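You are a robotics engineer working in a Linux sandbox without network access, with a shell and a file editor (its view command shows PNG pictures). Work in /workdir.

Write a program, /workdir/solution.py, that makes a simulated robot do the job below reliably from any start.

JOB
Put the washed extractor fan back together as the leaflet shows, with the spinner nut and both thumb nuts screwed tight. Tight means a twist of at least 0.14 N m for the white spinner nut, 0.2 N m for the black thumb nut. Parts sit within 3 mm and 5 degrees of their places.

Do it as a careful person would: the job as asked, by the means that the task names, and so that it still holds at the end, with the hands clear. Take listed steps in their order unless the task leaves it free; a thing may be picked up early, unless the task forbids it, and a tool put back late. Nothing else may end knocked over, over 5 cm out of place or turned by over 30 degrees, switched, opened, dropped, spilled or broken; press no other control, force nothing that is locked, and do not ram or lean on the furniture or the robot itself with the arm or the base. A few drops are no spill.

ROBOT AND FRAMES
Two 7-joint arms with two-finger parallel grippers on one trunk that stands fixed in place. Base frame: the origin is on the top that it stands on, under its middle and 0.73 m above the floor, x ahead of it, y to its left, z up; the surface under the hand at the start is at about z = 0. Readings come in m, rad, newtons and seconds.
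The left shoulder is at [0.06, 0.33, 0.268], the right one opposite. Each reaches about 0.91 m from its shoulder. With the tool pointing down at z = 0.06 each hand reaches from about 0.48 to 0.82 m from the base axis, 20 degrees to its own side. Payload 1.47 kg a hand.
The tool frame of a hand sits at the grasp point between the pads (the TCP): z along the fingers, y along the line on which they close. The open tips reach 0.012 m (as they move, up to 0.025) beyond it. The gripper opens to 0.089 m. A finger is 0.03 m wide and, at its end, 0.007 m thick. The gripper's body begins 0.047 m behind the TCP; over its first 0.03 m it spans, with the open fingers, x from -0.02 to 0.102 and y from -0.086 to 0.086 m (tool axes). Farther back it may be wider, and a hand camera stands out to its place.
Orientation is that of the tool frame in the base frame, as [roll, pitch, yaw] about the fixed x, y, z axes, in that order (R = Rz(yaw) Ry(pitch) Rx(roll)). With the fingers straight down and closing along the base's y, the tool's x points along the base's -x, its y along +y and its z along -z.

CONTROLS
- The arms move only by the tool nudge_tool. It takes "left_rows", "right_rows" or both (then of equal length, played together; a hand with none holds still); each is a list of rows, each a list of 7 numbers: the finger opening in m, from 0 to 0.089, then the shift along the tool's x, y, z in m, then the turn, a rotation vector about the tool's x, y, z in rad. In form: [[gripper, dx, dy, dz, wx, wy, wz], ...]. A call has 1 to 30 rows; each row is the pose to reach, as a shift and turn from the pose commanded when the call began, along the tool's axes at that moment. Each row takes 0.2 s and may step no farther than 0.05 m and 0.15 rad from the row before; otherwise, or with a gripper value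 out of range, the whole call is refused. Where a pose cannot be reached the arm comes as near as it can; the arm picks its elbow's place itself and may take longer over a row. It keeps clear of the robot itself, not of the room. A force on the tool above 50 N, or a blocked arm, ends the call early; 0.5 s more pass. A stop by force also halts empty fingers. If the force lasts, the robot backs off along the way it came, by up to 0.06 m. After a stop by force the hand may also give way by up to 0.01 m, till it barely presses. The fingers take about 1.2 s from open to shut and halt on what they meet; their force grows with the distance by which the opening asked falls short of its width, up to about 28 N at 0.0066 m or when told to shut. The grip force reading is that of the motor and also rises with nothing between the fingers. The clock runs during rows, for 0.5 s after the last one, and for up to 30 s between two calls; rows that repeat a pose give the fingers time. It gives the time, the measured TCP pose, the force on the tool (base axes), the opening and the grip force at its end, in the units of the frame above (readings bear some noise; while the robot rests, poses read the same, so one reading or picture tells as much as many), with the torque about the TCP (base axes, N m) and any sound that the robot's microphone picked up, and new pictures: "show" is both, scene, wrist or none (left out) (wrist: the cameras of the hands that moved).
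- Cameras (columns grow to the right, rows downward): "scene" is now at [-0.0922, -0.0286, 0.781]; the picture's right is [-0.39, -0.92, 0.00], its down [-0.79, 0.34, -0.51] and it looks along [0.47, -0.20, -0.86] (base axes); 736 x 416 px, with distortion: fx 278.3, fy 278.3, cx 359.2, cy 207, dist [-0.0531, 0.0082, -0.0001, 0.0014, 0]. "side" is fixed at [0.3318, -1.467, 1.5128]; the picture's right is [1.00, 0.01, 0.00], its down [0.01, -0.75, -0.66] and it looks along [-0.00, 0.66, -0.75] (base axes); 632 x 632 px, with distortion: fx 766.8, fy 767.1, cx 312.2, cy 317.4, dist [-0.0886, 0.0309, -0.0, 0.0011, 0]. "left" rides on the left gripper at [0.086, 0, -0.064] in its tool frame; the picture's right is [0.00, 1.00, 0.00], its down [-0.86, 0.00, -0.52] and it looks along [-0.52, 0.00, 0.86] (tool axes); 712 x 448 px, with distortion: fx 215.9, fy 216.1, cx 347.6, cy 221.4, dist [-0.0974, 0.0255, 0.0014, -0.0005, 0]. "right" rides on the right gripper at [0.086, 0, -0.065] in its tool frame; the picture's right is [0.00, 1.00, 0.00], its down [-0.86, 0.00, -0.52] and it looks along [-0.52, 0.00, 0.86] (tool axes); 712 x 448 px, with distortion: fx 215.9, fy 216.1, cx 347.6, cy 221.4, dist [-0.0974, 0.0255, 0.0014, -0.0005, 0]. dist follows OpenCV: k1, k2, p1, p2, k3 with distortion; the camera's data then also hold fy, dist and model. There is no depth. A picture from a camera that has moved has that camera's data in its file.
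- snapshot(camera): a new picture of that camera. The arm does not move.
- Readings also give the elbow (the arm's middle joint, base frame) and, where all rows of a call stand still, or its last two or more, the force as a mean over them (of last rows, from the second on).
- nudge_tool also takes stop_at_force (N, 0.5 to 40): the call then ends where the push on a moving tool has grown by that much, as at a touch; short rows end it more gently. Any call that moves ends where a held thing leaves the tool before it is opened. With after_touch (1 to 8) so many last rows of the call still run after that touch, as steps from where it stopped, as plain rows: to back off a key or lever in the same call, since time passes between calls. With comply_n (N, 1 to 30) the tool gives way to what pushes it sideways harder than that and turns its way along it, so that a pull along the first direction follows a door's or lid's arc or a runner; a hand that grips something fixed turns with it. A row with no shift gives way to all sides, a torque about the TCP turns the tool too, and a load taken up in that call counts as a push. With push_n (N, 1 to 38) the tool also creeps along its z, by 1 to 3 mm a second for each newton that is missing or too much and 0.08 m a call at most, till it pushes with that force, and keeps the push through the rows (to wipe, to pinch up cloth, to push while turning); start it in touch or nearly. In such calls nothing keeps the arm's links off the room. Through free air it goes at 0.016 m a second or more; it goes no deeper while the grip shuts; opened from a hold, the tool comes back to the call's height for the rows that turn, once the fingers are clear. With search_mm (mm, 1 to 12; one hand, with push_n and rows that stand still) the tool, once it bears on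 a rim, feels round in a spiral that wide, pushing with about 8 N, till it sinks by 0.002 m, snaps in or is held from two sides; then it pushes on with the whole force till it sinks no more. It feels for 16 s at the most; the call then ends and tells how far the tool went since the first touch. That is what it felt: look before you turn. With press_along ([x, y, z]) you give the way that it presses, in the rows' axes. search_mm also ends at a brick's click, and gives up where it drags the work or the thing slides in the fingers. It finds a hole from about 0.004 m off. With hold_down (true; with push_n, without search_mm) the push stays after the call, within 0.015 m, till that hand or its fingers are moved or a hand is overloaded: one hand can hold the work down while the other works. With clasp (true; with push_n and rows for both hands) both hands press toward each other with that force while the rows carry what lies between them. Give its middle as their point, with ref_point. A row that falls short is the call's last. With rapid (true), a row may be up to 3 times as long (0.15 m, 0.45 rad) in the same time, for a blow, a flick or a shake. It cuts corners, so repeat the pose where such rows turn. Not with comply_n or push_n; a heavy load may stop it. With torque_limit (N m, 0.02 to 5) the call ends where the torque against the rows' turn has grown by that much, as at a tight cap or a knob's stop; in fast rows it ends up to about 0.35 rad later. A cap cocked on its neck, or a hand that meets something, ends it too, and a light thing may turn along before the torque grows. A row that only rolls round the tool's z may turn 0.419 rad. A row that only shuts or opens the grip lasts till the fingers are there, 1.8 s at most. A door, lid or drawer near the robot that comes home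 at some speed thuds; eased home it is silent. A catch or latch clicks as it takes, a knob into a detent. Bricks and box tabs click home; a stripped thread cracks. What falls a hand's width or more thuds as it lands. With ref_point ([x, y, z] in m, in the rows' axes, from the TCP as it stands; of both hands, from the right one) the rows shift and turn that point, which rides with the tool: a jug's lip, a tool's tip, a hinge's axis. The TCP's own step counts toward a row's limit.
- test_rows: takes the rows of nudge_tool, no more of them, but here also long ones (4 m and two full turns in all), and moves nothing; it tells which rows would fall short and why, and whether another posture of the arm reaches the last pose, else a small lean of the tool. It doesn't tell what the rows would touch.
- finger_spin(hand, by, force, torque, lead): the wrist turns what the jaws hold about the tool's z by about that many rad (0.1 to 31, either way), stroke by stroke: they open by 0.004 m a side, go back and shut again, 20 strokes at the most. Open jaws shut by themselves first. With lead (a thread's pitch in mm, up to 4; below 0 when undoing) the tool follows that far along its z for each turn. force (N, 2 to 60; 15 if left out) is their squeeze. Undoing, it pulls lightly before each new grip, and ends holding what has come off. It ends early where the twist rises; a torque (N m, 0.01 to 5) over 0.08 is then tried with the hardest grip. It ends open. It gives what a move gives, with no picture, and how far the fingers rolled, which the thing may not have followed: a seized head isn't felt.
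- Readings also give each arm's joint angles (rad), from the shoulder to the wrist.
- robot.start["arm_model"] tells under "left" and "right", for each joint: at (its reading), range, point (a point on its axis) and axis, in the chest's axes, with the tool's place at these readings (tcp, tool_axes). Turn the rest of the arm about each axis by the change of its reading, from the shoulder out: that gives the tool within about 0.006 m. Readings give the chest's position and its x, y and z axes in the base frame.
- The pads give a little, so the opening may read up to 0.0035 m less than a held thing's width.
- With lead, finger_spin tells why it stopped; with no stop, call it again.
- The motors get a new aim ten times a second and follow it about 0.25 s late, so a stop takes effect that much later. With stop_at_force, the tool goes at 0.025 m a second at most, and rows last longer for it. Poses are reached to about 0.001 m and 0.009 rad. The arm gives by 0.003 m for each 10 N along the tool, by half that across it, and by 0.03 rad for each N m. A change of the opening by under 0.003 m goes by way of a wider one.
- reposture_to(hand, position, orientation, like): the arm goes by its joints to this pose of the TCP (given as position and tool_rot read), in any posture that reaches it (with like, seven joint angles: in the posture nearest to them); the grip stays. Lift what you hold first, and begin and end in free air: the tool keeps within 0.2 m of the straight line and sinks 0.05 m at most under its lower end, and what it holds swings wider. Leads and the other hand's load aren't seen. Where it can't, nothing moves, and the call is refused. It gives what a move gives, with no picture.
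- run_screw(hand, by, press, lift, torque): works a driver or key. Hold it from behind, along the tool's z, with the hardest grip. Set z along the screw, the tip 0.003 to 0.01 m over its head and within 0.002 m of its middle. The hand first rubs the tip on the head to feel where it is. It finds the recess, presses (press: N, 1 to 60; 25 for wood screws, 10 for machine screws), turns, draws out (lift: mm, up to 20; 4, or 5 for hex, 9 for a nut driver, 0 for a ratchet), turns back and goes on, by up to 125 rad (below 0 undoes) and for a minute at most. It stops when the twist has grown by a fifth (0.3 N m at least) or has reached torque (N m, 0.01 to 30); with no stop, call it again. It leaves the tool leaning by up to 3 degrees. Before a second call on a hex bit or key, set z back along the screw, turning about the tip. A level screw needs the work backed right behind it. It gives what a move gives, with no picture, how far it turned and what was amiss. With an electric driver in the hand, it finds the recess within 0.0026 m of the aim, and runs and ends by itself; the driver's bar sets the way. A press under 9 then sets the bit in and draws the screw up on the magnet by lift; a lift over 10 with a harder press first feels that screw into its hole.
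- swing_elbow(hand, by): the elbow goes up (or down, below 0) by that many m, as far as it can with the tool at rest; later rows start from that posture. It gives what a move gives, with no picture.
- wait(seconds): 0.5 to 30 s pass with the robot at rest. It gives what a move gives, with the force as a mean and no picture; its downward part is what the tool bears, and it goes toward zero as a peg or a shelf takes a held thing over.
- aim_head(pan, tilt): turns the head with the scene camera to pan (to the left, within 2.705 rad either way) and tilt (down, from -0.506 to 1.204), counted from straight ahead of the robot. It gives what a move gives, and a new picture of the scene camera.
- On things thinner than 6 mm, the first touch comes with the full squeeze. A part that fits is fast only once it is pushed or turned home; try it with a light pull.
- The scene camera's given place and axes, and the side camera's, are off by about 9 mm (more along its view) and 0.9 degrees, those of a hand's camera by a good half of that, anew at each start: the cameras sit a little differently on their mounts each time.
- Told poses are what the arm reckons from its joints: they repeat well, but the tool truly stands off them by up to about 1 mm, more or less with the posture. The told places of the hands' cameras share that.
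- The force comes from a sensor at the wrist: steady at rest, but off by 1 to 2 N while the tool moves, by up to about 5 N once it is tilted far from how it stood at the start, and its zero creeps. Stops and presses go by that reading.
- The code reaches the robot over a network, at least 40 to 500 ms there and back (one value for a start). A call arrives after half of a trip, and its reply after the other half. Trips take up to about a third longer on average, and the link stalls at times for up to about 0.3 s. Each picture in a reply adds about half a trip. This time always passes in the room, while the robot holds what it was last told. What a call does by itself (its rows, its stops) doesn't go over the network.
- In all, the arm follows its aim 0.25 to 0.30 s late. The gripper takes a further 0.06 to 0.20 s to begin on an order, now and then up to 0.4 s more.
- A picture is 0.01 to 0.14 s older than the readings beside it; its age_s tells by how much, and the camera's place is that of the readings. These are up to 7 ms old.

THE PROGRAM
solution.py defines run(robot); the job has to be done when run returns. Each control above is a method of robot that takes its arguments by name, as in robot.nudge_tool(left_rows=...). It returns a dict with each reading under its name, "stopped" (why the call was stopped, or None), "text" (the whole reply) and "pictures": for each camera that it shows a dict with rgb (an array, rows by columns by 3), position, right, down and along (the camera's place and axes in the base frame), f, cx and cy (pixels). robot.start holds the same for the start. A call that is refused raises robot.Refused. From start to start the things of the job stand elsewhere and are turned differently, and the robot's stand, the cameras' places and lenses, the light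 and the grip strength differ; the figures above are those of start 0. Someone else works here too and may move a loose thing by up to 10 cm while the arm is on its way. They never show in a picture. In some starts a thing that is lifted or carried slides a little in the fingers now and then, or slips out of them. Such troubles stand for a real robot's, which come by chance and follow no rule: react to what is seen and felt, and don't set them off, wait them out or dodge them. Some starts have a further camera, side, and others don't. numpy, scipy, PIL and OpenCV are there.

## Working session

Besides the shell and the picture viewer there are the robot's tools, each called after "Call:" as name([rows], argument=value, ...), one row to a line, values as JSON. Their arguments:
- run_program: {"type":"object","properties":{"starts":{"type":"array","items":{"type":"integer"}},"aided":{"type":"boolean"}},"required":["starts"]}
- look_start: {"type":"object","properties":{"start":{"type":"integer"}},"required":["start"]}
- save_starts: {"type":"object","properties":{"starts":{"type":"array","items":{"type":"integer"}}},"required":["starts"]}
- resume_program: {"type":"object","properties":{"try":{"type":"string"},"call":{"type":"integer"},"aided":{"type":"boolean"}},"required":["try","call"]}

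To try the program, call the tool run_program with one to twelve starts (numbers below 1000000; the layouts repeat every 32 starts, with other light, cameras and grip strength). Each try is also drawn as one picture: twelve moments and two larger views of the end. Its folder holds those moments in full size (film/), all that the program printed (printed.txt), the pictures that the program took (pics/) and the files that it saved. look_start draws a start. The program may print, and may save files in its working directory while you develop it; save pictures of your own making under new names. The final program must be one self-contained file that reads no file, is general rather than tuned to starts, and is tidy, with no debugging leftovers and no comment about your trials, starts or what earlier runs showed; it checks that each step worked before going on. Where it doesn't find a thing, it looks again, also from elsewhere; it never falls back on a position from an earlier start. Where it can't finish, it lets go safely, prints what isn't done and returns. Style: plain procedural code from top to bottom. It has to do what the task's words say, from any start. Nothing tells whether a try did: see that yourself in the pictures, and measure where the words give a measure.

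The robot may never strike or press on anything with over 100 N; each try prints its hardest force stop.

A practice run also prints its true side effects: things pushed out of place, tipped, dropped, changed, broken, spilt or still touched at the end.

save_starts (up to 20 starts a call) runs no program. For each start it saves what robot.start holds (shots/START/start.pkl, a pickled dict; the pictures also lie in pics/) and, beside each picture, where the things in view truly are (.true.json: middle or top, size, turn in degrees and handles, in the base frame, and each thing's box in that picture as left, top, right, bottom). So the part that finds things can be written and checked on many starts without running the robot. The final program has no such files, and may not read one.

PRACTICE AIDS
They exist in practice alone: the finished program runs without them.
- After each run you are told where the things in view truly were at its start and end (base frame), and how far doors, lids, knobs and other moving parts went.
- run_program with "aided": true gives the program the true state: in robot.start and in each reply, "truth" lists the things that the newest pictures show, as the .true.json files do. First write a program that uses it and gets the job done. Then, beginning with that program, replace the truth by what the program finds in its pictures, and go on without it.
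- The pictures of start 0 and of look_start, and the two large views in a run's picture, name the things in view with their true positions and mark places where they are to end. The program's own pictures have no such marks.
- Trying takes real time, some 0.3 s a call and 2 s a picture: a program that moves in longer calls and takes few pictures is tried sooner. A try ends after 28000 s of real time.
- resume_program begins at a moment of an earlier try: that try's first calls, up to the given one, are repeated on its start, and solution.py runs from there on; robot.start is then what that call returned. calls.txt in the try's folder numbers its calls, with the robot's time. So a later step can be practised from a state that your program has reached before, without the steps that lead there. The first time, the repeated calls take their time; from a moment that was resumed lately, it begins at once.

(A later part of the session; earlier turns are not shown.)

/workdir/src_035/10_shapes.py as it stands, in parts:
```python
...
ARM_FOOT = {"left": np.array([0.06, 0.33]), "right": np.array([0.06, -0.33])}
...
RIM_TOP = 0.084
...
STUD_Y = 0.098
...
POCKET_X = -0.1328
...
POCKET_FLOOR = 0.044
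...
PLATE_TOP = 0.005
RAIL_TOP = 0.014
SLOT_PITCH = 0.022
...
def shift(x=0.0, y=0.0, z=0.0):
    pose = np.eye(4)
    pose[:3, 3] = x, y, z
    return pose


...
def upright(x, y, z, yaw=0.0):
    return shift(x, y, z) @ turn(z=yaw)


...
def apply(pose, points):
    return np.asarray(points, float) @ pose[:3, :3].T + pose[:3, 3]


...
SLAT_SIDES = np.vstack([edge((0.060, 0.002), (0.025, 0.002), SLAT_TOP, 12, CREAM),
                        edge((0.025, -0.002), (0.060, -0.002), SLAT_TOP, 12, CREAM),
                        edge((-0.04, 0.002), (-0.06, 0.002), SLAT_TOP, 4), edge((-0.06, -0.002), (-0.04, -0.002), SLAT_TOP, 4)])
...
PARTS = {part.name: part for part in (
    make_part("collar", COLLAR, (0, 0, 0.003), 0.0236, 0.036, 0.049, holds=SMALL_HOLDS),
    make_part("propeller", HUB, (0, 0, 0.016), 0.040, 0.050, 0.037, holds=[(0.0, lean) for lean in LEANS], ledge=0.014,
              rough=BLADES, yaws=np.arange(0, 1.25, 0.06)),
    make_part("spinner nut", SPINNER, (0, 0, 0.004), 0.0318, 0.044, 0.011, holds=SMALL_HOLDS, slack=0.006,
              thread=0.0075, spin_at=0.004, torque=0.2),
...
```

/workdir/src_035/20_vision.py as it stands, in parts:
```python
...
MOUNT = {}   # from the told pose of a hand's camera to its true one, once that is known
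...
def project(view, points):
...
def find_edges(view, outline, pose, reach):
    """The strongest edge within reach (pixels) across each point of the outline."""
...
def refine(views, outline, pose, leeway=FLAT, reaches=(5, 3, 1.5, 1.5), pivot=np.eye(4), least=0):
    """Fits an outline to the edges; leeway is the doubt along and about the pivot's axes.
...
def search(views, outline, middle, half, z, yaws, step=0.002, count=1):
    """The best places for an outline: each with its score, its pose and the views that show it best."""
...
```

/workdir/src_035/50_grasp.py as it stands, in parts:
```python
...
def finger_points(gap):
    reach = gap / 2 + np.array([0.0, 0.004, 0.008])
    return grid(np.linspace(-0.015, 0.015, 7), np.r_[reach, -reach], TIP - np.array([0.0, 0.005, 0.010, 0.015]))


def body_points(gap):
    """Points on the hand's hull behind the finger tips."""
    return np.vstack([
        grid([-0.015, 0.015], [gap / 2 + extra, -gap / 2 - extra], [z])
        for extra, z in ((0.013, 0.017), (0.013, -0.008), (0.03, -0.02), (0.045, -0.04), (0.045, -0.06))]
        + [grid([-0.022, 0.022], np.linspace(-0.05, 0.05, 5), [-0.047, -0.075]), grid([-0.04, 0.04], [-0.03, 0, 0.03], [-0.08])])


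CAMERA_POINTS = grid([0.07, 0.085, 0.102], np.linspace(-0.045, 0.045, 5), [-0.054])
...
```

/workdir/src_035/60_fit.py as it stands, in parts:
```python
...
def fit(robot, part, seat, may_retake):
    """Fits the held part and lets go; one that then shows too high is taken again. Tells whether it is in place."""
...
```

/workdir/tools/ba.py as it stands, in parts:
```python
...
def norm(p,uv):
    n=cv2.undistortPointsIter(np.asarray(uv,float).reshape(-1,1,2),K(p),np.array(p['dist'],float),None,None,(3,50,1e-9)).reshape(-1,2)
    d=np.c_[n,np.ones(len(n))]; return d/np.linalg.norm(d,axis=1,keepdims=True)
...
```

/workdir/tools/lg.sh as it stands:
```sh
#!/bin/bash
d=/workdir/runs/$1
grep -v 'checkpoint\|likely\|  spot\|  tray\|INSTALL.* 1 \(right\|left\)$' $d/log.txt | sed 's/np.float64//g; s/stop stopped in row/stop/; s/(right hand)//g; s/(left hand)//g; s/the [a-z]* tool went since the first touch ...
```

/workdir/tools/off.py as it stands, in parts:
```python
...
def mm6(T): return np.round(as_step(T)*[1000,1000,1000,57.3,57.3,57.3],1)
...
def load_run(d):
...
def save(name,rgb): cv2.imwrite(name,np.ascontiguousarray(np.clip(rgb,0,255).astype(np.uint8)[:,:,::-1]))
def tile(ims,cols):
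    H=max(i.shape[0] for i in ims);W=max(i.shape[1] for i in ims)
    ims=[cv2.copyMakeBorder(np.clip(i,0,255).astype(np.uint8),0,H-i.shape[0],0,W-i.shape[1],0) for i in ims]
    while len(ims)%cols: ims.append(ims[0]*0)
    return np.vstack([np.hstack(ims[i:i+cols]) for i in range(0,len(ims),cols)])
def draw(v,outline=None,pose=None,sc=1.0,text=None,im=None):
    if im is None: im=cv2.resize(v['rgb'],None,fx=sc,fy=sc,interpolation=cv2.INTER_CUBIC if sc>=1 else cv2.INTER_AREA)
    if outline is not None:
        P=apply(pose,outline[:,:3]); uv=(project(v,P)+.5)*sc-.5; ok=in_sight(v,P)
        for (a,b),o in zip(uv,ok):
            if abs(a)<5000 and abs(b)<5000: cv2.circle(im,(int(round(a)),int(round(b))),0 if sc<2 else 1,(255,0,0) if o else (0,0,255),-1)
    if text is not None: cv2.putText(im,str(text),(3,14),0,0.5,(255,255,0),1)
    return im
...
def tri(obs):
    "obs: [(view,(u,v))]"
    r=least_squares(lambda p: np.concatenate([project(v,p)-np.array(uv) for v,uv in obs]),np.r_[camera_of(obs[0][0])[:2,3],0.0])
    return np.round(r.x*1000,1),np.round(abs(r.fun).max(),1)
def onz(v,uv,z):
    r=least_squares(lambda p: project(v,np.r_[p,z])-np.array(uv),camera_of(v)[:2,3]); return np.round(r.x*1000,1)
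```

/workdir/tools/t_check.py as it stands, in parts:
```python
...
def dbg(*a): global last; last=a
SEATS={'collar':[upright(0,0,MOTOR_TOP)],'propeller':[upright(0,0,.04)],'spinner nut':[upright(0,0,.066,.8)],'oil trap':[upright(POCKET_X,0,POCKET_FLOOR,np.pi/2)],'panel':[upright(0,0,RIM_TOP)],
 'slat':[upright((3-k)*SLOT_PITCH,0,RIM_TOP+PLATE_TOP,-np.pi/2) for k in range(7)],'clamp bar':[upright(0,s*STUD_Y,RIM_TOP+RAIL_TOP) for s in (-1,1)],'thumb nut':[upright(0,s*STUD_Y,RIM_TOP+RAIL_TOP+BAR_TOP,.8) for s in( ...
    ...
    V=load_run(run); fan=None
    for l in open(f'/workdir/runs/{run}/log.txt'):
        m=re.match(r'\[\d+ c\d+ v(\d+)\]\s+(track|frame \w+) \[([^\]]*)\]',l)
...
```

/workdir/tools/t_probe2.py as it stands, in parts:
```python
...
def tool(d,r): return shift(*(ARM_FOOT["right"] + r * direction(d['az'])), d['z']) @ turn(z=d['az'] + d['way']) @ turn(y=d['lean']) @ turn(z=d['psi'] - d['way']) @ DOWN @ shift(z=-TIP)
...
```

View /workdir/v/a.png

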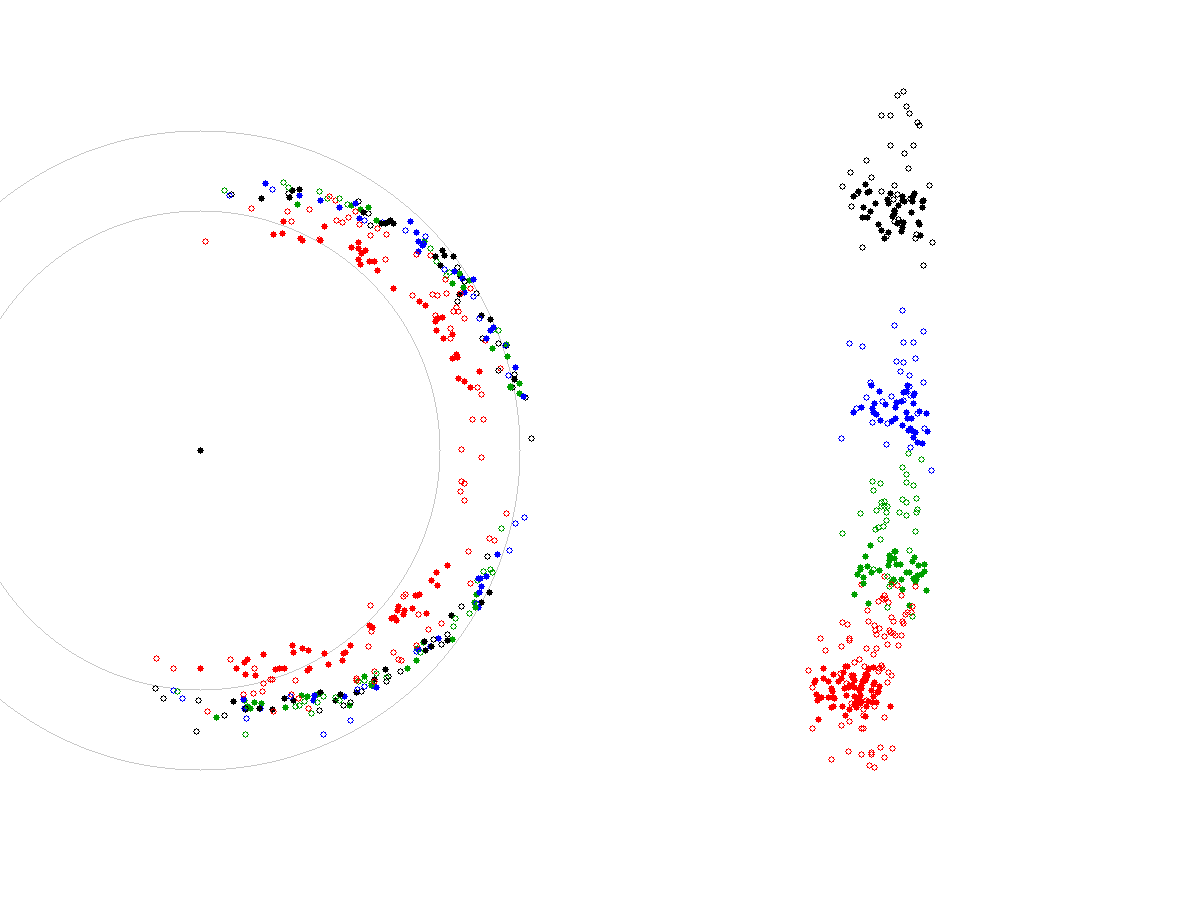

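View /workdir/v/b.png

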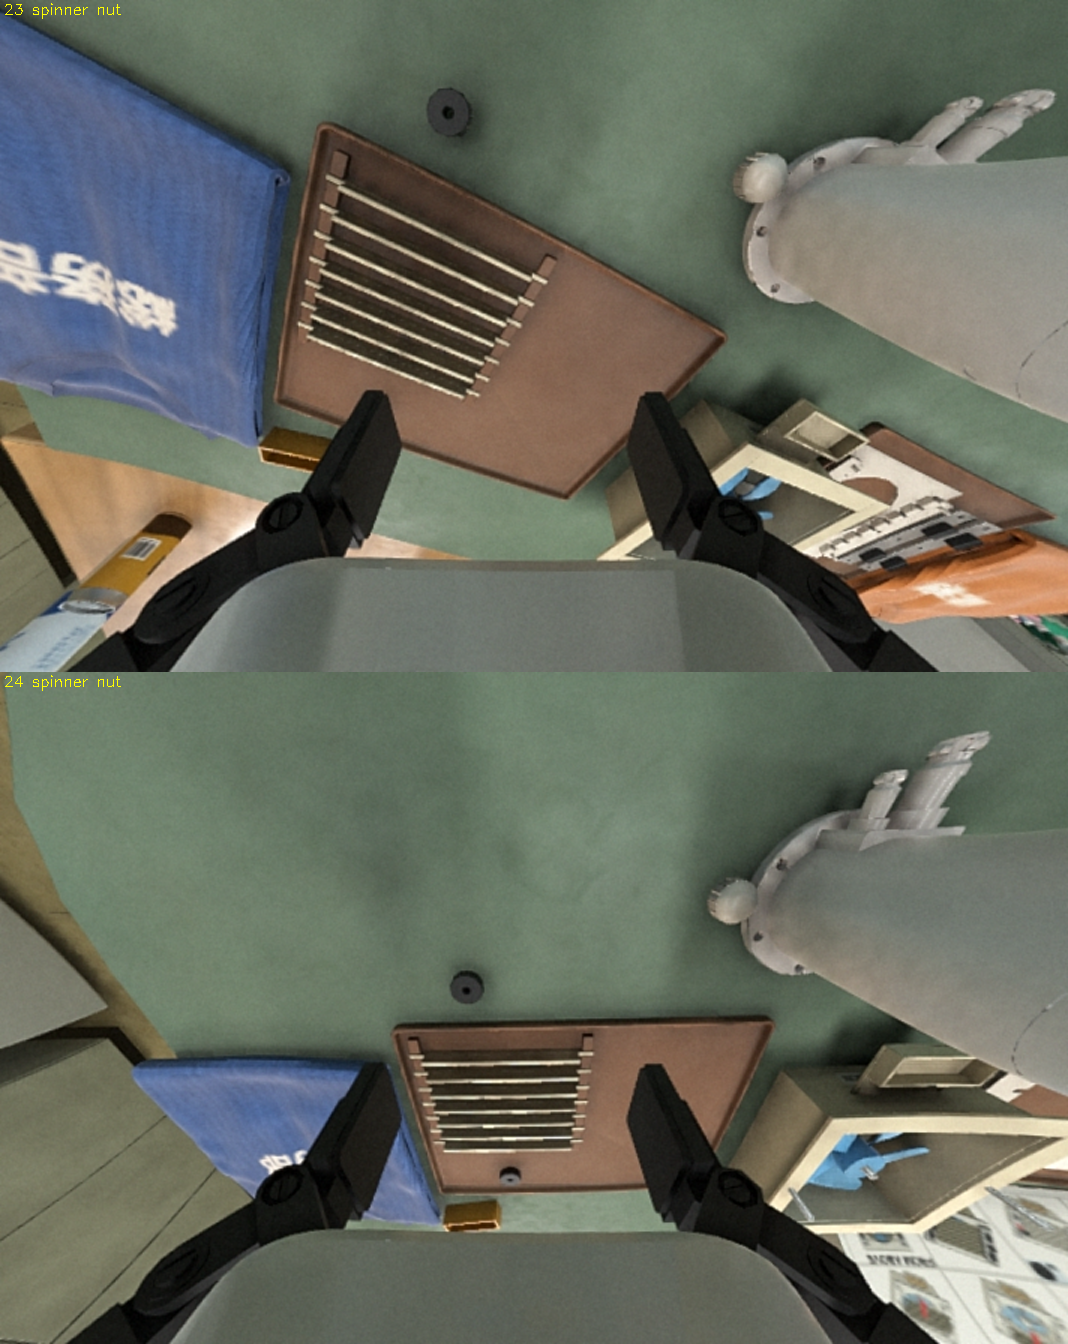

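```bash
cd /workdir && cat > /tmp/p.py <<'EOF'
__name__='x'
exec(open('/workdir/tools/t_probe2.py').read())
S=[d for d in D if d['gap']<.05]
for d in S:
    T=tool(d,d['r']); d['P']=[apply(T,p)-[*ARM_FOOT['right'],0] for p in (finger_points(d['gap']),body_points(d['gap']),CAMERA_POINTS)]
def dist(P,cx,z0): return np.sqrt((P[:,0]-cx)**2+P[:,1]**2+np.minimum(P[:,2]-z0,0)**2).min()
def res(p,S=S): return np.array([min(dist(d['P'][0],p[0],p[1])-p[2],dist(d['P'][1],p[0],p[1])-p[3],dist(d['P'][2],p[0],p[1])-p[4]) for d in S])*1000
r=least_squares(res,[.017,.05,.064,.064,.04],loss='soft_l1',x_scale=.01); print(r.x, np.percentile(r.fun,[0,1,5,25,50,75,95,99,100]).round(1))
for d,e in zip(S,r.fun):
    if e>5: print(*[round(d[k],2) if k not in('z','gap') else d[k] for k in('gap','z','lean','az','psi','way')],'r',round(d['r']*1000),'e',round(d['e']),'res',round(e,1),[round(dist(P,*r.x[:2])*1000) for P in d['P']])
for R in (.062,.064,.066):
  e=res([r.x[0],r.x[1],R,R,R-.02]); print(R,np.percentile(e,[0,1,5,25,50,75,95,99,100]).round(1))
EOF
python3 /tmp/p.py
```

```text
[0.01674178 0.05113698 0.06449177 0.05941261 0.02418166] [-10.9  -6.5  -4.   -1.4   0.1   1.3   3.9   9.3  19.6]
0.0 0.01 0.59 -0.81 -2.03 -0.34 r 82 e 33 res 7.0 [71, 67, 87]
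0.0 0.045 0.39 -1.21 -1.65 -0.25 r 90 e -2 res 6.9 [78, 66, 111]
0.0 0.07 0.31 -1.41 0.17 0.5 r 90 e -8 res 8.5 [73, 73, 173]
0.0 0.01 0.36 -1.49 -0.58 0.33 r 78 e -32 res 5.7 [71, 65, 160]
0.0 0.01 0.33 -0.57 -1.47 0.58 r 112 e -14 res 10.4 [96, 70, 107]
0.0 0.01 0.58 -1.48 -1.87 0.25 r 76 e 23 res 7.4 [77, 67, 85]
0.0 0.025 0.55 -1.09 -1.89 -0.52 r 82 e 19 res 6.8 [71, 69, 102]
0.0 0.07 0.37 -1.33 1.29 -0.41 r 90 e 6 res 9.3 [80, 69, 106]
0.04 0.01 0.39 -0.57 0.22 -0.11 r 96 e -5 res 7.8 [72, 72, 173]
0.04 0.025 0.32 -1.45 -0.29 0.28 r 88 e -28 res 11.2 [76, 77, 176]
0.04 0.025 0.49 -1.45 -0.24 -0.08 r 78 e 9 res 5.5 [70, 76, 177]
0.04 0.01 0.3 -1.04 -0.17 -0.49 r 96 e -33 res 19.6 [84, 81, 178]
0.0 0.01 0.31 1.23 -0.31 -0.19 r 84 e -37 res 6.3 [72, 66, 161]
0.0 0.01 0.3 1.12 0.47 -0.26 r 90 e -35 res 8.7 [76, 68, 168]
0.0 0.01 0.48 1.29 -1.35 0.17 r 84 e 9 res 13.2 [83, 73, 107]
0.0 0.01 0.31 0.21 0.19 -0.42 r 96 e -29 res 7.9 [72, 67, 167]
0.0 0.01 0.39 -1.43 -2.57 0.5 r 106 e -3 res 6.4 [95, 87, 31]
0.0 0.01 0.54 -0.56 1.86 0.49 r 94 e 26 res 6.2 [78, 66, 87]
0.0 0.01 0.39 -1.31 1.57 0.05 r 90 e -9 res 8.1 [87, 68, 93]
0.0 0.01 0.39 -0.78 -1.48 0.34 r 103 e -1 res 9.8 [90, 69, 112]
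0.04 0.01 0.66 -1.39 1.44 0.49 r 90 e 54 res 5.7 [70, 67, 124]
0.04 0.01 0.43 0.97 -2.39 -0.26 r 96 e 6 res 5.4 [70, 68, 40]
0.04 0.025 0.35 0.51 0.49 -0.39 r 103 e -8 res 5.3 [70, 70, 169]
0.0 0.01 0.56 0.74 1.58 0.42 r 88 e 29 res 9.0 [77, 68, 121]
0.0 0.025 0.5 0.86 1.86 0.21 r 84 e 14 res 5.7 [71, 65, 93]
0.0 0.045 0.35 0.87 0.35 0.11 r 96 e -4 res 7.0 [72, 74, 177]
0.0 0.01 0.31 0.61 0.28 0.56 r 94 e -35 res 8.7 [73, 72, 170]
0.0 0.01 0.38 1.3 1.93 -0.04 r 96 e -6 res 10.9 [92, 70, 88]
0.0 0.01 0.39 0.28 -1.51 0.29 r 106 e 2 res 12.1 [90, 71, 100]
0.0 0.01 0.3 0.79 1.91 0.36 r 109 e -19 res 9.3 [95, 69, 90]
0.062 [-23.6 -12.9  -4.6  -0.2   1.9   3.3   5.5   8.4  18.8]
0.064 [-25.6 -14.9  -6.6  -2.2  -0.1   1.3   3.5   6.4  16.8]
0.066 [-27.6 -16.9  -8.6  -4.2  -2.1  -0.7   1.5   4.4  14.8]
```

```bash
cd /workdir && cat tools/sub.py && tools/lg.sh 035_start115 200 | grep -n -A45 "INSTALL slat 0" | sed -n 1,60p
```

```text
def sub(f,a,b):
    f='/workdir/src/'+f; s=open(f).read(); assert s.count(a)==1,(f,a,s.count(a)); open(f,'w').write(s.replace(a,b))
def setfn(f,name,new):
    import re
    f='/workdir/src/'+f; s=open(f).read(); i=s.index('def '+name+'('); m=re.search(r'\n\n\n(?=\S)',s[i:]); j=i+m.start() if m else len(s.rstrip('\n'))
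    open(f,'w').write(s[:i]+new.strip('\n')+s[j:])
103:[459 c251 v55] INSTALL slat 0 None
104-[475 c253 v55] repostured [0.335,-0.843,0.03,2.651,0.023,1.333,1.719]
105-[476 c256 v56] choice 0.4 [246.4 -290.5 2.5 -90.3] [-3.5 0. -30.3 -0. 21.5 0.] 0 of 12
106-[480 c258 v57] hover [246.7 -290.4 3.3 -90.3] 0.93 truth [([246,-290],[4,23],0.0,0)]
107-[487 c263 v57] shut [247. -286.7 34.6 -90.3] F[-0.1 -0.6 0.5] gap 4.0
108-[488 c264 v57] load 0.5
109-[494 c267 v58] in hand [-1. -1.1 0. -0. -0. 2.1] 0.5 step 0.079 nominal [394.2 100.1 114.9 -90.3] truth [([394,100],[115,134],0.0,0)]
110-[494 c267 v58] track [329. 100.3 0. -0.] 0.66 123 truth [([307,100],[0,114],0.0,0)]
111-[500 c271 v58] lowered 7.6 [396.3 102. 127.2 -92.1] F[0.4 -0.7 0.1] gap 4.0 stop 4 force
112-[502 c272 v58] pushed 5.5 [396.2 102.9 125.1 -92.2] F[0.7 -0.9 3.4] gap 4.0
113-[504 c273 v58] pushed 4.5 [396.3 102.6 124.1 -92.3] F[0.8 -0.1 3.1] gap 4.0
114-[504 c273 v58] TROUBLE the slat does not go into its place [396.3 102.6 124.1 -92.3] F[0.8 -0.1 3.1] gap 4.0
115-[504 c273 v58] INSTALL slat 2 right
116-[508 c275 v58] gauged -1.2 [430.2 102.2 120.8 -92.] F[0.2 -0.8 0.] gap 4.0 stop 7 force
117-[508 c275 v58] INSTALL slat 3 right
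118-[509 c277 v59] in hand [-5. 0.4 0. 0. -0. -0.1] 0.43 step 0.043 nominal [394.7 100.3 117.3 -90.1] truth [([396,99],[116,139],-2.0,1)]
119-[509 c277 v59] track [328.2 100. 0. -0.3] 0.72 123 truth [([307,100],[0,114],0.0,0)]
120-[512 c279 v59] lowered 6.7 [396. 102.1 127.5 -92.] F[0.6 -0.5 0.1] gap 4.0 stop 4 force
121-[514 c280 v59] pushed 3.7 [396.2 102.1 124.5 -92.3] F[0.8 -1.9 3.7] gap 4.0
122-[516 c281 v59] pushed 3.6 [396.2 102.2 124.4 -92.4] F[1. -1.4 3.6] gap 4.0
123-[520 c284 v60] track [327.2 100. 0. -0.5] 0.6 124 truth [([307,100],[0,114],0.0,0)]
124-[520 c284 v60] check [((-2.7),(0.91)),((-2.7),(0.91)),((9.3),(0.07))] truth [([396,99],[89,117],-1.0,3)]
125:[520 c284 v60] INSTALL slat 0 None
126-[530 c287 v61] choice 0.24 [269. -290.8 2.8 -90.2] [0. 0. -27.5 0. 0. 0.] 0 of 28
127-[533 c289 v62] hover [269.4 -290.3 4.9 -90.2] 0.94 truth [([268,-290],[4,23],0.0,0)]
128-[541 c294 v62] shut [269. -290.2 31.9 -90.1] F[0.3 -0.3 -0.1] gap 4.0
129-[542 c295 v62] load 0.3
130-[548 c298 v63] in hand [0.5 0.4 0. 0. -0. -0.3] 0.78 step 0.145 nominal [370.9 99.5 116.2 -90.1] truth [([370,100],[116,136],0.0,0)]
131-[548 c298 v63] track [328.3 99.7 0. -0.4] 0.49 153 truth [([307,100],[0,114],0.0,0)]
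132-[552 c302 v63] lowered 6.4 [372.1 99.7 123.3 -90.1] F[0.5 -0.4 -0.1] gap 4.0 stop 4 force
133-[554 c303 v63] pushed -0.1 [372.7 100.3 116.8 -90.1] F[-0.6 -0.9 4.6] gap 4.0
134-[558 c306 v64] track [329.2 99.9 0. -0.3] 0.58 152 truth [([307,100],[0,114],0.0,0)]
135-[558 c306 v64] check [((0.6),(0.97)),((5.8),(0.22)),((13.8),(0.18))] truth [([373,100],[89,108],0.0,0)]
136:[558 c306 v64] INSTALL slat 0 None
137-[568 c309 v65] choice 0.09 [313.4 -290.4 2. -90.2] [0. 0. -27.5 0. 0. 0.] 0 of 34
138-[571 c311 v66] hover [313.5 -290. 4. -90.2] 0.92 truth [([312,-290],[4,23],0.0,0)]
139-[578 c316 v66] shut [313.4 -290.2 31.2 -90.1] F[0.5 -0.2 0.3] gap 4.0
140-[579 c317 v66] load 0.2
141-[585 c320 v67] in hand [1. 1.5 0. 0. 0. -0.3] 0.84 step 0.134 nominal [351.1 100.3 116.4 -90.1] truth [([352,100],[116,136],0.0,0)]
142-[585 c320 v67] track [328.7 99.8 0. -0.2] 0.48 183 truth [([307,100],[0,114],0.0,0)]
143-[588 c322 v67] lowered 6.3 [349.8 100.5 122.5 -90.2] F[0.5 -0.4 -0.5] gap 4.0 stop 4 force
144-[590 c323 v67] pushed -0.2 [349.4 100.6 116. -90.1] F[0.7 0. 3.5] gap 4.0
145-[593 c326 v68] track [328.5 100. 0. -0.2] 0.59 182 truth [([307,100],[0,114],0.0,0)]
146-[593 c326 v68] check [((1.3),(0.91)),((0.1),(0.92)),((14.4),(0.25))] truth [([349,101],[89,108],0.0,0)]
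147:[593 c326 v68] INSTALL slat 0 None
148-[604 c329 v69] choice 0.43 [224.6 -290.4 2.3 -90.2] [-4.1 0. -30.6 0. 25.8 0.] 0 of 9
149-[607 c331 v70] hover [225.2 -290.1 3.8 -90.2] 0.89 truth [([225,-290],[4,23],0.0,0)]
150-[614 c336 v70] shut [225.2 -286.1 34.2 -90.2] F[0.1 -0.8 0.3] gap 4.0
151-[615 c337 v70] load 0.4
152-[621 c340 v71] in hand [0.2 0.7 0. -0. 0. -0.3] 0.81 step 0.16 nominal [328.4 100.3 114.7 -90.1] truth [([329,100],[115,134],0.0,0)]
153-[621 c340 v71] track [327.7 100.3 0. -0.1] 0.68 198 truth [([307,100],[0,114],0.0,0)]
154-[624 c342 v71] lowered 0.2 [326.8 104.2 119.4 -90.] F[0.9 -0.4 0.3] gap 4.0 stop 4 force
155-[627 c345 v72] track [327.9 100.2 0. -0.1] 0.63 211 truth [([307,100],[0,114],0.0,0)]
156-[627 c345 v72] check [((0.1),(0.98)),((0.2),(0.98)),((14.8),(0.1))] truth [([327,100],[89,108],0.0,0)]
157:[627 c345 v72] INSTALL slat 0 None
158-[637 c348 v73] choice 0.59 [203.9 -290.6 2.8 -90.2] [-4.8 0. -30.7 0. 30.1 0.] 0 of 6
159-[642 c350 v74] hover [204.1 -290.6 3.1 -90.2] 0.94 truth [([204,-290],[4,23],0.0,0)]
160-[649 c355 v74] shut [205. -285.4 34.5 -90.2] F[0.4 -0.9 0.2] gap 4.0
161-[650 c356 v74] load 0.4
162-[655 c359 v75] in hand [-1. -1. -0. 0. -0. 2.] 0.57 step 0.092 nominal [304.9 100. 115.6 -90.] truth [([306,101],[116,136],0.0,0)]
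```

```bash
cd /workdir && tools/lg.sh 035_start115 170 | grep -A12 "INSTALL clamp bar 0" | grep -v "choice\|hover\|shut\|load" | tail -18; cat > tools/t_slatstat.py <<'EOF'
import re,glob,numpy as np
for f in sorted(glob.glob('/workdir/runs/03[35]_start*/log.txt')):
    L=open(f).read().replace('np.float64','').split('\n'); lean=0; out=[]
    for i,l in enumerate(L):
        if 'choice' in l: lean=float(re.findall(r'\[([^\]]*)\]',l)[2].split()[4])
        m=re.search(r'v(\d+)\]\s+in hand \[([^\]]*)\] (\S+) step (\S+)',l)
        if m:
            s=np.array(m[2].split(),float); seq=[]
            for k in L[i+1:i+14]:
                if 'INSTALL' in k: break
                q=re.search(r'(lowered|pushed|searched) (\S+)',k)
                if q: seq.append(q[1][0]+q[2])
                if 'TROUBLE' in k: seq.append('FAIL')
            print(f.split('/')[3][:3],f.split('/')[3][9:],'v'+m[1],'lean',lean,'x',s[0],'y',s[1],'yaw',s[5],'share',m[3],'step',m[4],' '.join(seq))
EOF
python3 tools/t_slatstat.py > /tmp/ss.txt; wc -l /tmp/ss.txt; grep FAIL /tmp/ss.txt; echo; awk '($11>0.8||$11<-0.8)' /tmp/ss.txt; python3 - <<'EOF'
import numpy as np
R=[l.split() for l in open('/tmp/ss.txt')]
a=np.array([[r[4],r[6],r[8],r[10],r[12],r[14]] for r in R],float)
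for nm,m in (('lean0',a[:,0]==0),('lean',a[:,0]!=0)):
    print(nm,m.sum()); print(np.percentile(a[m],[0,5,25,50,75,95,100],axis=0).round(2))
EOF
```

```text
[745 c413 v85] INSTALL clamp bar 0 None
[778 c428 v88] in hand [0.2 -1.1 0.3 -0. -0.6 0.1] 0.77 nominal [327.9 48.9 146.6 -0.1] truth [([328,50],[146,163],180.0,0)] gap 0.014
[778 c428 v88] track [327.6 101.1 0. -0.3] 0.71 244 truth [([307,100],[0,114],0.0,0)]
[784 c432 v88] lowered -0.5 [280.1 2.2 129.3 -0.4] F[-0.3 0.6 0.5] gap 14.0 stop 6 force
[787 c435 v89] track [327.7 100.3 0. -0.3] 0.67 294 truth [([307,100],[0,114],0.0,0)]
[787 c435 v89] check [((0.8),(0.67)),((0.9),(0.67)),((15.4),(0.49))] truth [([328,3],[98,114],180.0,0)]
[787 c435 v89] INSTALL clamp bar 0 None
[816 c448 v92] in hand [-0.2 -0.4 0.5 0. -0.1 0.1] 0.75 nominal [327.9 153.4 145.8 -0.2] truth [([328,153],[144,162],180.0,2)] gap 0.014
[816 c448 v92] track [327.3 100.9 0. -0.4] 0.65 290 truth [([307,100],[0,114],0.0,0)]
[820 c450 v92] lowered 6.6 [282. 198.1 135.9 -0.1] F[-0.6 0.1 -0.7] gap 14.0 stop 6 force
[822 c451 v92] pushed 3.5 [282. 198.2 132.1 -0.1] F[-0.1 0.4 2.6] gap 14.0
[824 c452 v92] pushed 2.6 [282. 198.7 131.2 -0.2] F[-1.8 -0.3 2.8] gap 14.0
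[827 c455 v93] track [327.7 101.2 0. -0.4] 0.65 340 truth [([307,100],[0,114],0.0,0)]
[827 c455 v93] check [((5.8),(0.62)),((5.8),(0.62)),((4.1),(0.62))] truth [([329,199],[98,123],180.0,3)]
189 /tmp/ss.txt
033 35 v51 lean 0.0 x 0.5 y -1.3 yaw -0.1 share 0.81 step 0.146 FAIL
033 35 v53 lean 0.0 x -0.2 y 0.6 yaw 0.0 share 0.72 step 0.15 FAIL
033 35 v55 lean 0.0 x 0.0 y -0.2 yaw 0.2 share 0.69 step 0.147 FAIL
033 35 v57 lean 0.0 x 0.0 y -0.4 yaw 0.7 share 0.72 step 0.137 FAIL
033 35 v59 lean 0.0 x 0.5 y 0.4 yaw -0.7 share 0.72 step 0.146 FAIL
033 35 v61 lean 0.0 x 0.0 y 0.1 yaw -0.0 share 0.72 step 0.149 FAIL
033 71 v57 lean 0.0 x -0.2 y 1.2 yaw 0.1 share 0.75 step 0.117 l10.3 p10.2 s10.1 p10.1 s9.9 p9.9 FAIL
033 76 v80 lean 0.0 x 0.2 y 0.2 yaw -0.2 share 0.66 step 0.13 l17.3 p9.7 l9.7 p9.7 s9.6 p9.6 s9.3 p9.3 FAIL
033 82 v53 lean 0.0 x 0.2 y 1.3 yaw -0.3 share 0.79 step 0.124 l10.6 p9.4 s8.9 p8.9 s8.8 p8.8 FAIL
033 82 v65 lean 0.0 x 1.0 y 1.0 yaw -0.3 share 0.86 step 0.13 l9.6 p9.4 s9.1 p9.1 s8.8 p8.8 FAIL
035 101 v47 lean 0.0 x 0.5 y 1.4 yaw -0.1 share 0.97 step 0.158 l7.4 p6.1 FAIL
035 115 v58 lean 21.5 x -1.0 y -1.1 yaw 2.1 share 0.5 step 0.079 l7.6 p5.5 p4.5 FAIL
035 115 v75 lean 30.1 x -1.0 y -1.0 yaw 2.0 share 0.57 step 0.092 l8.4 p8.2 FAIL
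035 116 v82 lean -21.5 x 3.5 y 0.2 yaw -0.5 share 0.66 step 0.147 l7.8 p7.5 FAIL
035 116 v95 lean -17.2 x 3.0 y 0.4 yaw -0.6 share 0.81 step 0.153 l7.8 p6.5 FAIL
035 116 v100 lean -21.5 x 2.7 y -0.0 yaw -0.9 share 0.66 step 0.143 l7.6 p7.3 FAIL
035 71 v63 lean 0.0 x 1.0 y 0.8 yaw 0.1 share 0.97 step 0.117 l8.4 p7.8 FAIL
035 71 v68 lean 0.0 x 1.0 y 0.7 yaw 0.1 share 0.97 step 0.122 l6.9 p5.7 FAIL
035 72 v59 lean 0.0 x 1.7 y 0.1 yaw -0.1 share 0.91 step 0.139 l8.6 p7.3 FAIL
035 72 v68 lean 0.0 x 0.5 y 0.4 yaw -0.3 share 0.56 step 0.125 l10.3 p10.2 FAIL

035 115 v58 lean 21.5 x -1.0 y -1.1 yaw 2.1 share 0.5 step 0.079 l7.6 p5.5 p4.5 FAIL
035 115 v75 lean 30.1 x -1.0 y -1.0 yaw 2.0 share 0.57 step 0.092 l8.4 p8.2 FAIL
035 115 v76 lean 30.1 x 0.5 y 2.2 yaw -2.0 share 0.81 step 0.097 l0.1
035 116 v100 lean -21.5 x 2.7 y -0.0 yaw -0.9 share 0.66 step 0.143 l7.6 p7.3 FAIL
lean0 171
[[ 0.   -1.   -1.7  -0.7   0.56  0.1 ]
 [ 0.   -0.2  -0.9  -0.5   0.66  0.12]
 [ 0.    0.2  -0.1  -0.2   0.78  0.12]
 [ 0.    0.5   0.4   0.    0.89  0.13]
 [ 0.    0.7   0.8   0.15  0.94  0.14]
 [ 0.    1.2   1.35  0.5   1.    0.15]
 [ 0.    6.2   1.6   0.8   1.    0.16]]
lean 18
[[-21.5   -5.    -1.1   -2.     0.43   0.04]
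 [-21.5   -1.6   -1.01  -1.06   0.49   0.07]
 [-21.5   -0.42   0.    -0.28   0.63   0.13]
 [-17.2    0.2    0.2   -0.05   0.75   0.14]
 [ 25.8    2.7    0.4    0.1    0.81   0.15]
 [ 30.74   3.5    0.92   2.01   0.95   0.17]
 [ 34.4    3.5    2.2    2.1    1.     0.17]]
```

```bash
cd /workdir && cat > /tmp/p.py <<'EOF'
exec(open('/workdir/tools/off.py').read())
V=load_run('035_start115'); ims=[]
for i,n in ((58,[394.2,100.1,114.9,-90.3]),(75,[304.9,100.,115.6,-90.])):
    v=V[i]; MOUNT['right']=v['mount']; P=upright(*np.array(n[:3])/1000,np.radians(n[3]))
    v={**v,'gap':.012}
    for lee,reaches in (((0,.003,0,0,0,.003),(6,3,2)),((0,.003,0,0,0,0),(6,3,2)),((0,.003,0,0,0,.003),(4,2,2))):
        p,s=refine([v],SLAT_SIDES,P,lee,reaches); print(i,mm6(np.linalg.inv(P)@p),s)
    p,s=refine([v],SLAT_SIDES,P,(0,.003,0,0,0,0),(6,3,2)); q,s=refine([v],SLAT_SIDES,p,(0,.003,0,0,0,.003),(3,2)); print('  two-stage',mm6(np.linalg.inv(P)@q),s)
    ims.append(draw(v,SLAT_SIDES,P,sc=2)[:, 450:950])
save('v/a.png',tile(ims,2))
EOF
python3 /tmp/p.py
```

```text
58 [-0. -1.  0.  0.  0.  2.] 0.5357142857142857
58 [0.  0.7 0.  0.  0.  0. ] 0.71875
58 [-0.   0.7  0.   0.   0.  -0.1] 0.6875
  two-stage [ 0.   0.7  0.   0.   0.  -0.1] 0.6875
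75 [ 0.  -0.8  0.   0.   0.   2. ] 0.6071428571428571
75 [0.  0.8 0.  0.  0.  0. ] 0.78125
75 [0.  0.8 0.  0.  0.  0.1] 0.78125
  two-stage [0.  0.8 0.  0.  0.  0.1] 0.78125
```

View /workdir/v/a.png

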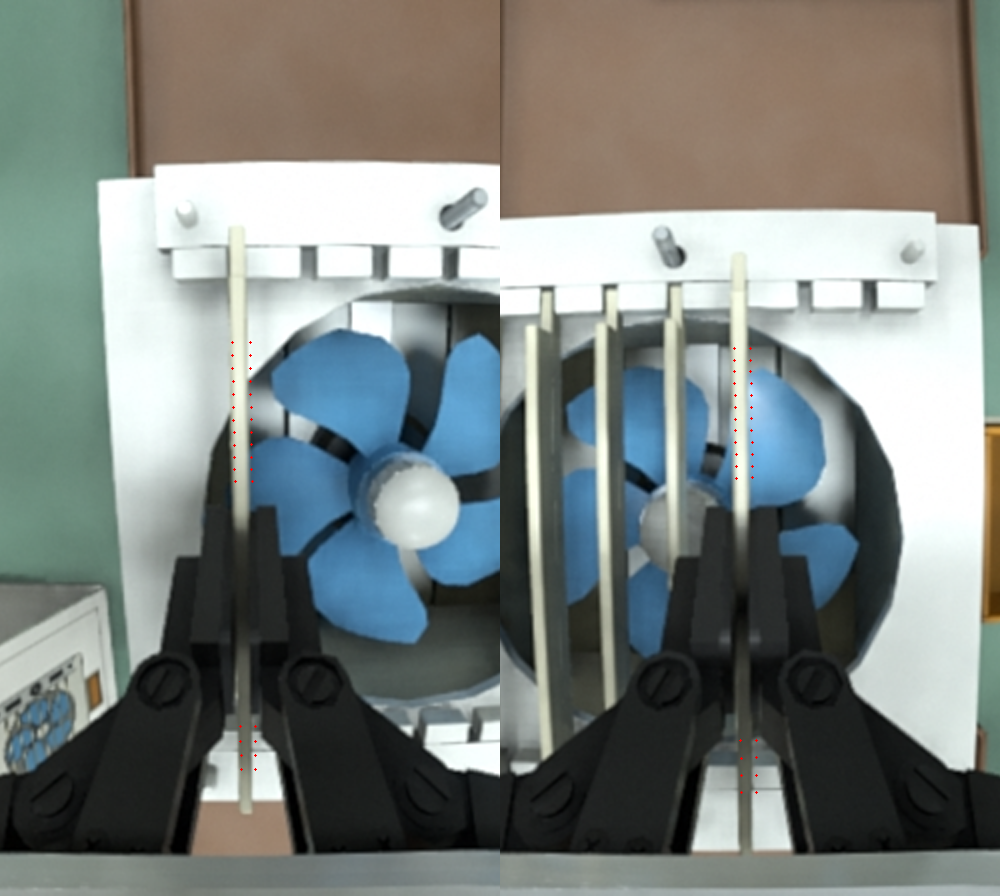

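```bash
cd /workdir && cat tools/t_check.py; cat > tools/t_check2.py <<'EOF'
exec(open('/workdir/tools/off.py').read())
import re
SEATS={'slat':[upright(k*SLOT_PITCH,0,RIM_TOP+PLATE_TOP,-np.pi/2) for k in range(-3,4)],'clamp bar':[upright(0,y,RIM_TOP+RAIL_TOP) for y in(-STUD_Y,STUD_Y)],'panel':[upright(0,0,RIM_TOP)],'oil trap':[upright(POCKET_X,0,POCKET_FLOOR,np.pi/2)]}
for run in sys.argv[1:]:
    V=load_run(run); fan=None; out=[]
    for l in open(f'/workdir/runs/{run}/log.txt'):
        l=l.replace('np.float64','')
        m=re.search(r'track \[([^\]]*)\] (\S+)',l)
        if m and float(m[2])>.4: n=np.array(m[1].split(),float); fan=upright(*n[:3]/1000,np.radians(n[3]))
        m=re.search(r'v(\d+)\]\s+check .* truth \[\(\[(\S+), (\S+)\], \[(\S+), (\S+)\]',l)
        if not m or V[int(m[1])]['tag'] not in SEATS: continue
        v=V[int(m[1])]; MOUNT[v['hand']]=v['mount']; part=PARTS[v['tag']]
        place=min((fan@s for s in SEATS[part.name]),key=lambda p:np.hypot(p[0,3]-int(m[2])/1000,p[1,3]-int(m[3])/1000))
        leeway = (0.0005, 0.0003, 0.01, 0.03 * (part.name != "slat"), 0.03, 0.003)
        if part.name=='slat': leeway=(0,0,.01,0,.1,0)
        least = find_edges(v, part.outline, place, 2)["seen"]
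        fits = [refine([v], part.outline, shift(z=z) @ place, leeway, least=least) for z in (0.0, 0.007, 0.014)]
        pose, share = max(fits, key=lambda fit: fit[1] - 20 * abs(fit[0][2, 3] - place[2, 3]))
        e=(apply(pose,np.outer([1,-1],part.end))[:,2]-place[2,3])*1000
        out.append(f"{part.name[-4:]} {e[0]:.1f},{e[1]:.1f} {share:.2f}"+('' if int(m[5])-part.size[2]*1000-place[2,3]*1000<(2.5 if part.name!='clamp bar' else 14) or part.name=='panel' else ' BAD'))
    print(run,' | '.join(out),flush=True)
EOF
python3 tools/t_check2.py 035_start115 035_start76 035_start78 035_start71 035_start82 035_start116 > /tmp/a.txt & python3 tools/t_check2.py 035_start102 035_start113 035_start122 035_start101 035_start72 035_start61; wait; cat /tmp/a.txt
```

```text
exec(open('/workdir/tools/off.py').read())
import re
def dbg(*a): global last; last=a
SEATS={'collar':[upright(0,0,MOTOR_TOP)],'propeller':[upright(0,0,.04)],'spinner nut':[upright(0,0,.066,.8)],'oil trap':[upright(POCKET_X,0,POCKET_FLOOR,np.pi/2)],'panel':[upright(0,0,RIM_TOP)],
 'slat':[upright((3-k)*SLOT_PITCH,0,RIM_TOP+PLATE_TOP,-np.pi/2) for k in range(7)],'clamp bar':[upright(0,s*STUD_Y,RIM_TOP+RAIL_TOP) for s in (-1,1)],'thumb nut':[upright(0,s*STUD_Y,RIM_TOP+RAIL_TOP+BAR_TOP,.8) for s in(-1,1)]}
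R={}
for run in sys.argv[1:]:
    V=load_run(run); fan=None
    for l in open(f'/workdir/runs/{run}/log.txt'):
        m=re.match(r'\[\d+ c\d+ v(\d+)\]\s+(track|frame \w+) \[([^\]]*)\]',l)
        if m: n=np.array(m[3].split(),float); fan=upright(*n[:3]/1000,np.radians(n[3]))
        m=re.match(r'\[\d+ c\d+ v(\d+)\]\s+check \[',l)
        if not m: continue
        v=V[int(m[1])]
        if v['tag'] not in PARTS: continue
        MOUNT[v['hand']]=v['mount']; part=PARTS[v['tag']]
        ref=v['tool'][:3,3]-[0.06*(part.name=='slat'),0,0]
        seat=min(SEATS[part.name],key=lambda s:np.linalg.norm((fan@s)[:2,3]-ref[:2]))
        h=height_over_seat(v,part,fan@seat); a=last[1]
        h2=height_over_seat(v,part,shift(z=-.007)@fan@seat)
        R.setdefault(part.name,[]).append((round(h*1000,1),round(h2*1000-7,1)))
        if h>.003 and part.name!='thumb nut': print(run,m[1],part.name,a)
for k in R: print(k,' '.join(f'{a}/{b}' for a,b in R[k]))
035_start102 trap -0.1,0.0 0.59 | anel 0.2,0.3 0.82 | slat -0.1,-0.3 0.87 | slat 0.5,0.8 0.96 | slat -1.0,-0.8 0.95 | slat -0.6,0.4 0.85 | slat -0.3,1.1 0.85 | slat 1.4,1.0 0.81 | slat -0.8,-0.5 0.69 |  bar -2.2,4.8 0.70 |  bar -2.2,2.2 0.66
035_start113 trap 11.2,-8.7 0.42 | anel 0.1,0.2 0.81 | slat 1.0,-1.4 0.88 | slat 0.7,-1.2 0.90 | slat 0.5,-1.3 0.92 | slat -0.6,-1.3 0.92 | slat 0.2,-0.9 0.86 | slat 0.0,-0.9 0.82 | slat -1.4,-1.2 0.68 |  bar -1.7,-0.3 0.75 |  bar -2.7,5.3 0.64
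035_start122 trap -0.2,-0.2 0.71 | anel 0.2,0.2 0.81 | slat -0.2,-2.0 0.82 | slat 0.7,-1.0 0.94 | slat -0.9,-1.8 0.79 | slat 0.8,-1.0 0.90 | slat 0.5,-0.9 0.91 | slat 0.0,-0.9 0.82 | slat -1.0,-1.0 0.55 |  bar -1.5,-0.6 0.68 |  bar -1.8,5.4 0.63
035_start101 trap -0.5,0.8 0.50 | anel 0.3,0.8 0.87 | slat 1.1,1.6 0.75 | slat -0.5,0.4 0.93 | slat 0.5,-0.6 0.78 | slat -0.5,0.9 0.90 | slat 0.6,0.3 0.78 | slat -1.2,-0.4 0.76 | slat -0.9,0.0 0.58 |  bar -2.1,7.0 0.73 |  bar -1.1,-0.7 0.75
035_start72 trap 0.9,-0.4 0.72 | anel 0.3,0.1 0.85 | slat -0.9,-1.7 0.95 | slat -0.8,-2.1 0.80 | slat -0.1,-0.0 0.75 | slat 0.5,0.9 0.80 | slat 0.3,0.1 0.81 | slat -0.9,-1.1 0.76 | slat -1.0,-0.8 0.56 |  bar -2.0,-0.6 0.72 |  bar -3.6,4.8 0.71
035_start61 trap 2.3,-3.4 0.62 | anel 0.4,0.2 0.81 | slat -0.4,-2.4 0.87 | slat -0.2,-1.0 0.87 | slat -1.2,-2.1 0.94 | slat -0.8,-1.5 0.89 | slat -0.9,-0.2 0.85 | slat -0.7,-1.4 0.81 | slat -0.8,-2.6 0.69 |  bar -2.9,4.1 0.70 |  bar -2.4,-0.6 0.70
035_start115 trap 0.2,-1.9 0.51 | anel -0.1,-0.0 0.82 | slat -3.2,-2.6 0.81 BAD | slat -0.8,-0.5 0.84 | slat 1.4,0.7 0.77 | slat 0.7,0.0 0.98 | slat -0.7,-1.5 1.00 | slat 0.9,-0.2 0.80 | slat 0.8,-1.1 0.54 |  bar -3.0,4.8 0.68 |  bar 6.0,2.1 0.62 BAD |  bar 6.2,4.4 0.65 BAD |  bar 3.5,3.7 0.61 BAD
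035_start76 trap -0.6,-0.7 0.45 | anel 0.1,0.2 0.86 | slat 0.7,0.0 0.78 | slat -0.7,0.6 0.92 | slat -0.8,-0.9 0.78 | slat 0.6,-0.4 0.93 | slat -0.6,0.1 0.94 | slat -1.0,0.0 0.82 | slat -0.0,-0.1 0.65 |  bar -1.0,4.6 0.67 |  bar -2.6,5.0 0.72
035_start78 trap -1.7,1.0 0.57 | anel 0.0,0.2 0.83 | slat 1.5,1.2 0.88 | slat -1.0,-1.2 0.94 | slat -0.3,-0.4 0.86 | slat 0.3,-0.0 0.98 | slat -1.0,-1.3 0.94 | slat -0.5,0.5 0.92 | slat -0.1,-0.2 0.78 |  bar -1.2,0.1 0.68 |  bar -3.6,1.8 0.66
035_start71 trap -0.6,-0.3 0.57 | anel 0.2,0.5 0.79 | slat 1.4,0.1 0.79 | slat -0.5,-2.4 0.84 | slat -0.5,-1.2 0.91 | slat -0.6,-1.2 0.91 | slat 0.7,-0.6 0.89 | slat -0.4,-0.8 0.79 | slat -0.6,-0.6 0.62 |  bar -0.4,-0.1 0.69 |  bar -2.9,2.8 0.56
035_start82 trap -0.2,1.4 0.58 | anel 0.2,0.6 0.82 | slat 0.8,1.2 0.82 | slat -0.6,-0.6 0.96 | slat -0.7,-0.5 0.92 | slat -0.7,-0.3 0.91 | slat -0.5,0.5 0.96 | slat -1.3,-1.0 0.82 | slat -0.9,-0.7 0.60 |  bar -0.7,5.9 0.70 |  bar -2.7,-0.3 0.68
035_start116 trap -0.9,1.9 0.50 | anel -0.1,0.2 0.82 | slat -0.2,0.3 0.69 | slat -0.9,-2.0 0.87 | slat -0.4,-0.4 1.00 | slat 0.5,1.1 0.76 | slat 0.1,0.1 0.81 | slat 0.2,-0.6 0.76 | slat 0.2,0.1 0.52 |  bar -2.3,-0.4 0.80 |  bar -3.1,-0.2 0.73
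```

```bash
cd /workdir && cat > /tmp/p.py <<'EOF'
exec(open('/workdir/tools/off.py').read())
V=load_run('035_start61'); a,b=V[23],V[24]; MOUNT['right']=a['mount']
f=lambda u,v:((u+.5)/1.5-.5,(v+.5)/1.5-.5)
for p,q in (((761,231),(758,936)),((820,161),(782,865)),((778,285),(798,970)),((1045,95),(982,737)),((972,101),(897,774))):
    r=tri([(a,f(*p)),(b,f(q[0],q[1]-672))]); print(r, np.linalg.norm(r[0][:2]-[60,-330]))
for z in (0,.008,.012): print(z,[np.linalg.norm(onz(a,f(*p),z)-[60,-330]).round(1) for p in ((745,240),(755,285))])
V=load_run('035_start116'); ims=[]
for i in (25,26,27): 
    v=V[i]; u=project(v,np.array([.176,.03,.01])).astype(int); ims.append(draw({**v,'rgb':v['rgb'][max(u[1]-80,0):u[1]+80,u[0]-80:u[0]+80]},sc=2.5))
save('v/a.png',tile(ims,3))
EOF
python3 /tmp/p.py
```

```text
(array([  87.6, -378.5,   10.7]), np.float64(0.2)) 55.80331531369798
(array([  32.9, -381.2,   15.5]), np.float64(0.1)) 57.9296987735997
(array([ 112.7, -342.3,   22.6]), np.float64(0.4)) 54.116356122710265
(array([ -30. , -317.3,   35. ]), np.float64(1.2)) 90.89163877937287
(array([ -18.3, -344.8,   32.4]), np.float64(0.1)) 79.68644803227208
0 [np.float64(59.9), np.float64(62.5)]
0.008 [np.float64(65.1), np.float64(64.0)]
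0.012 [np.float64(67.9), np.float64(65.0)]
```

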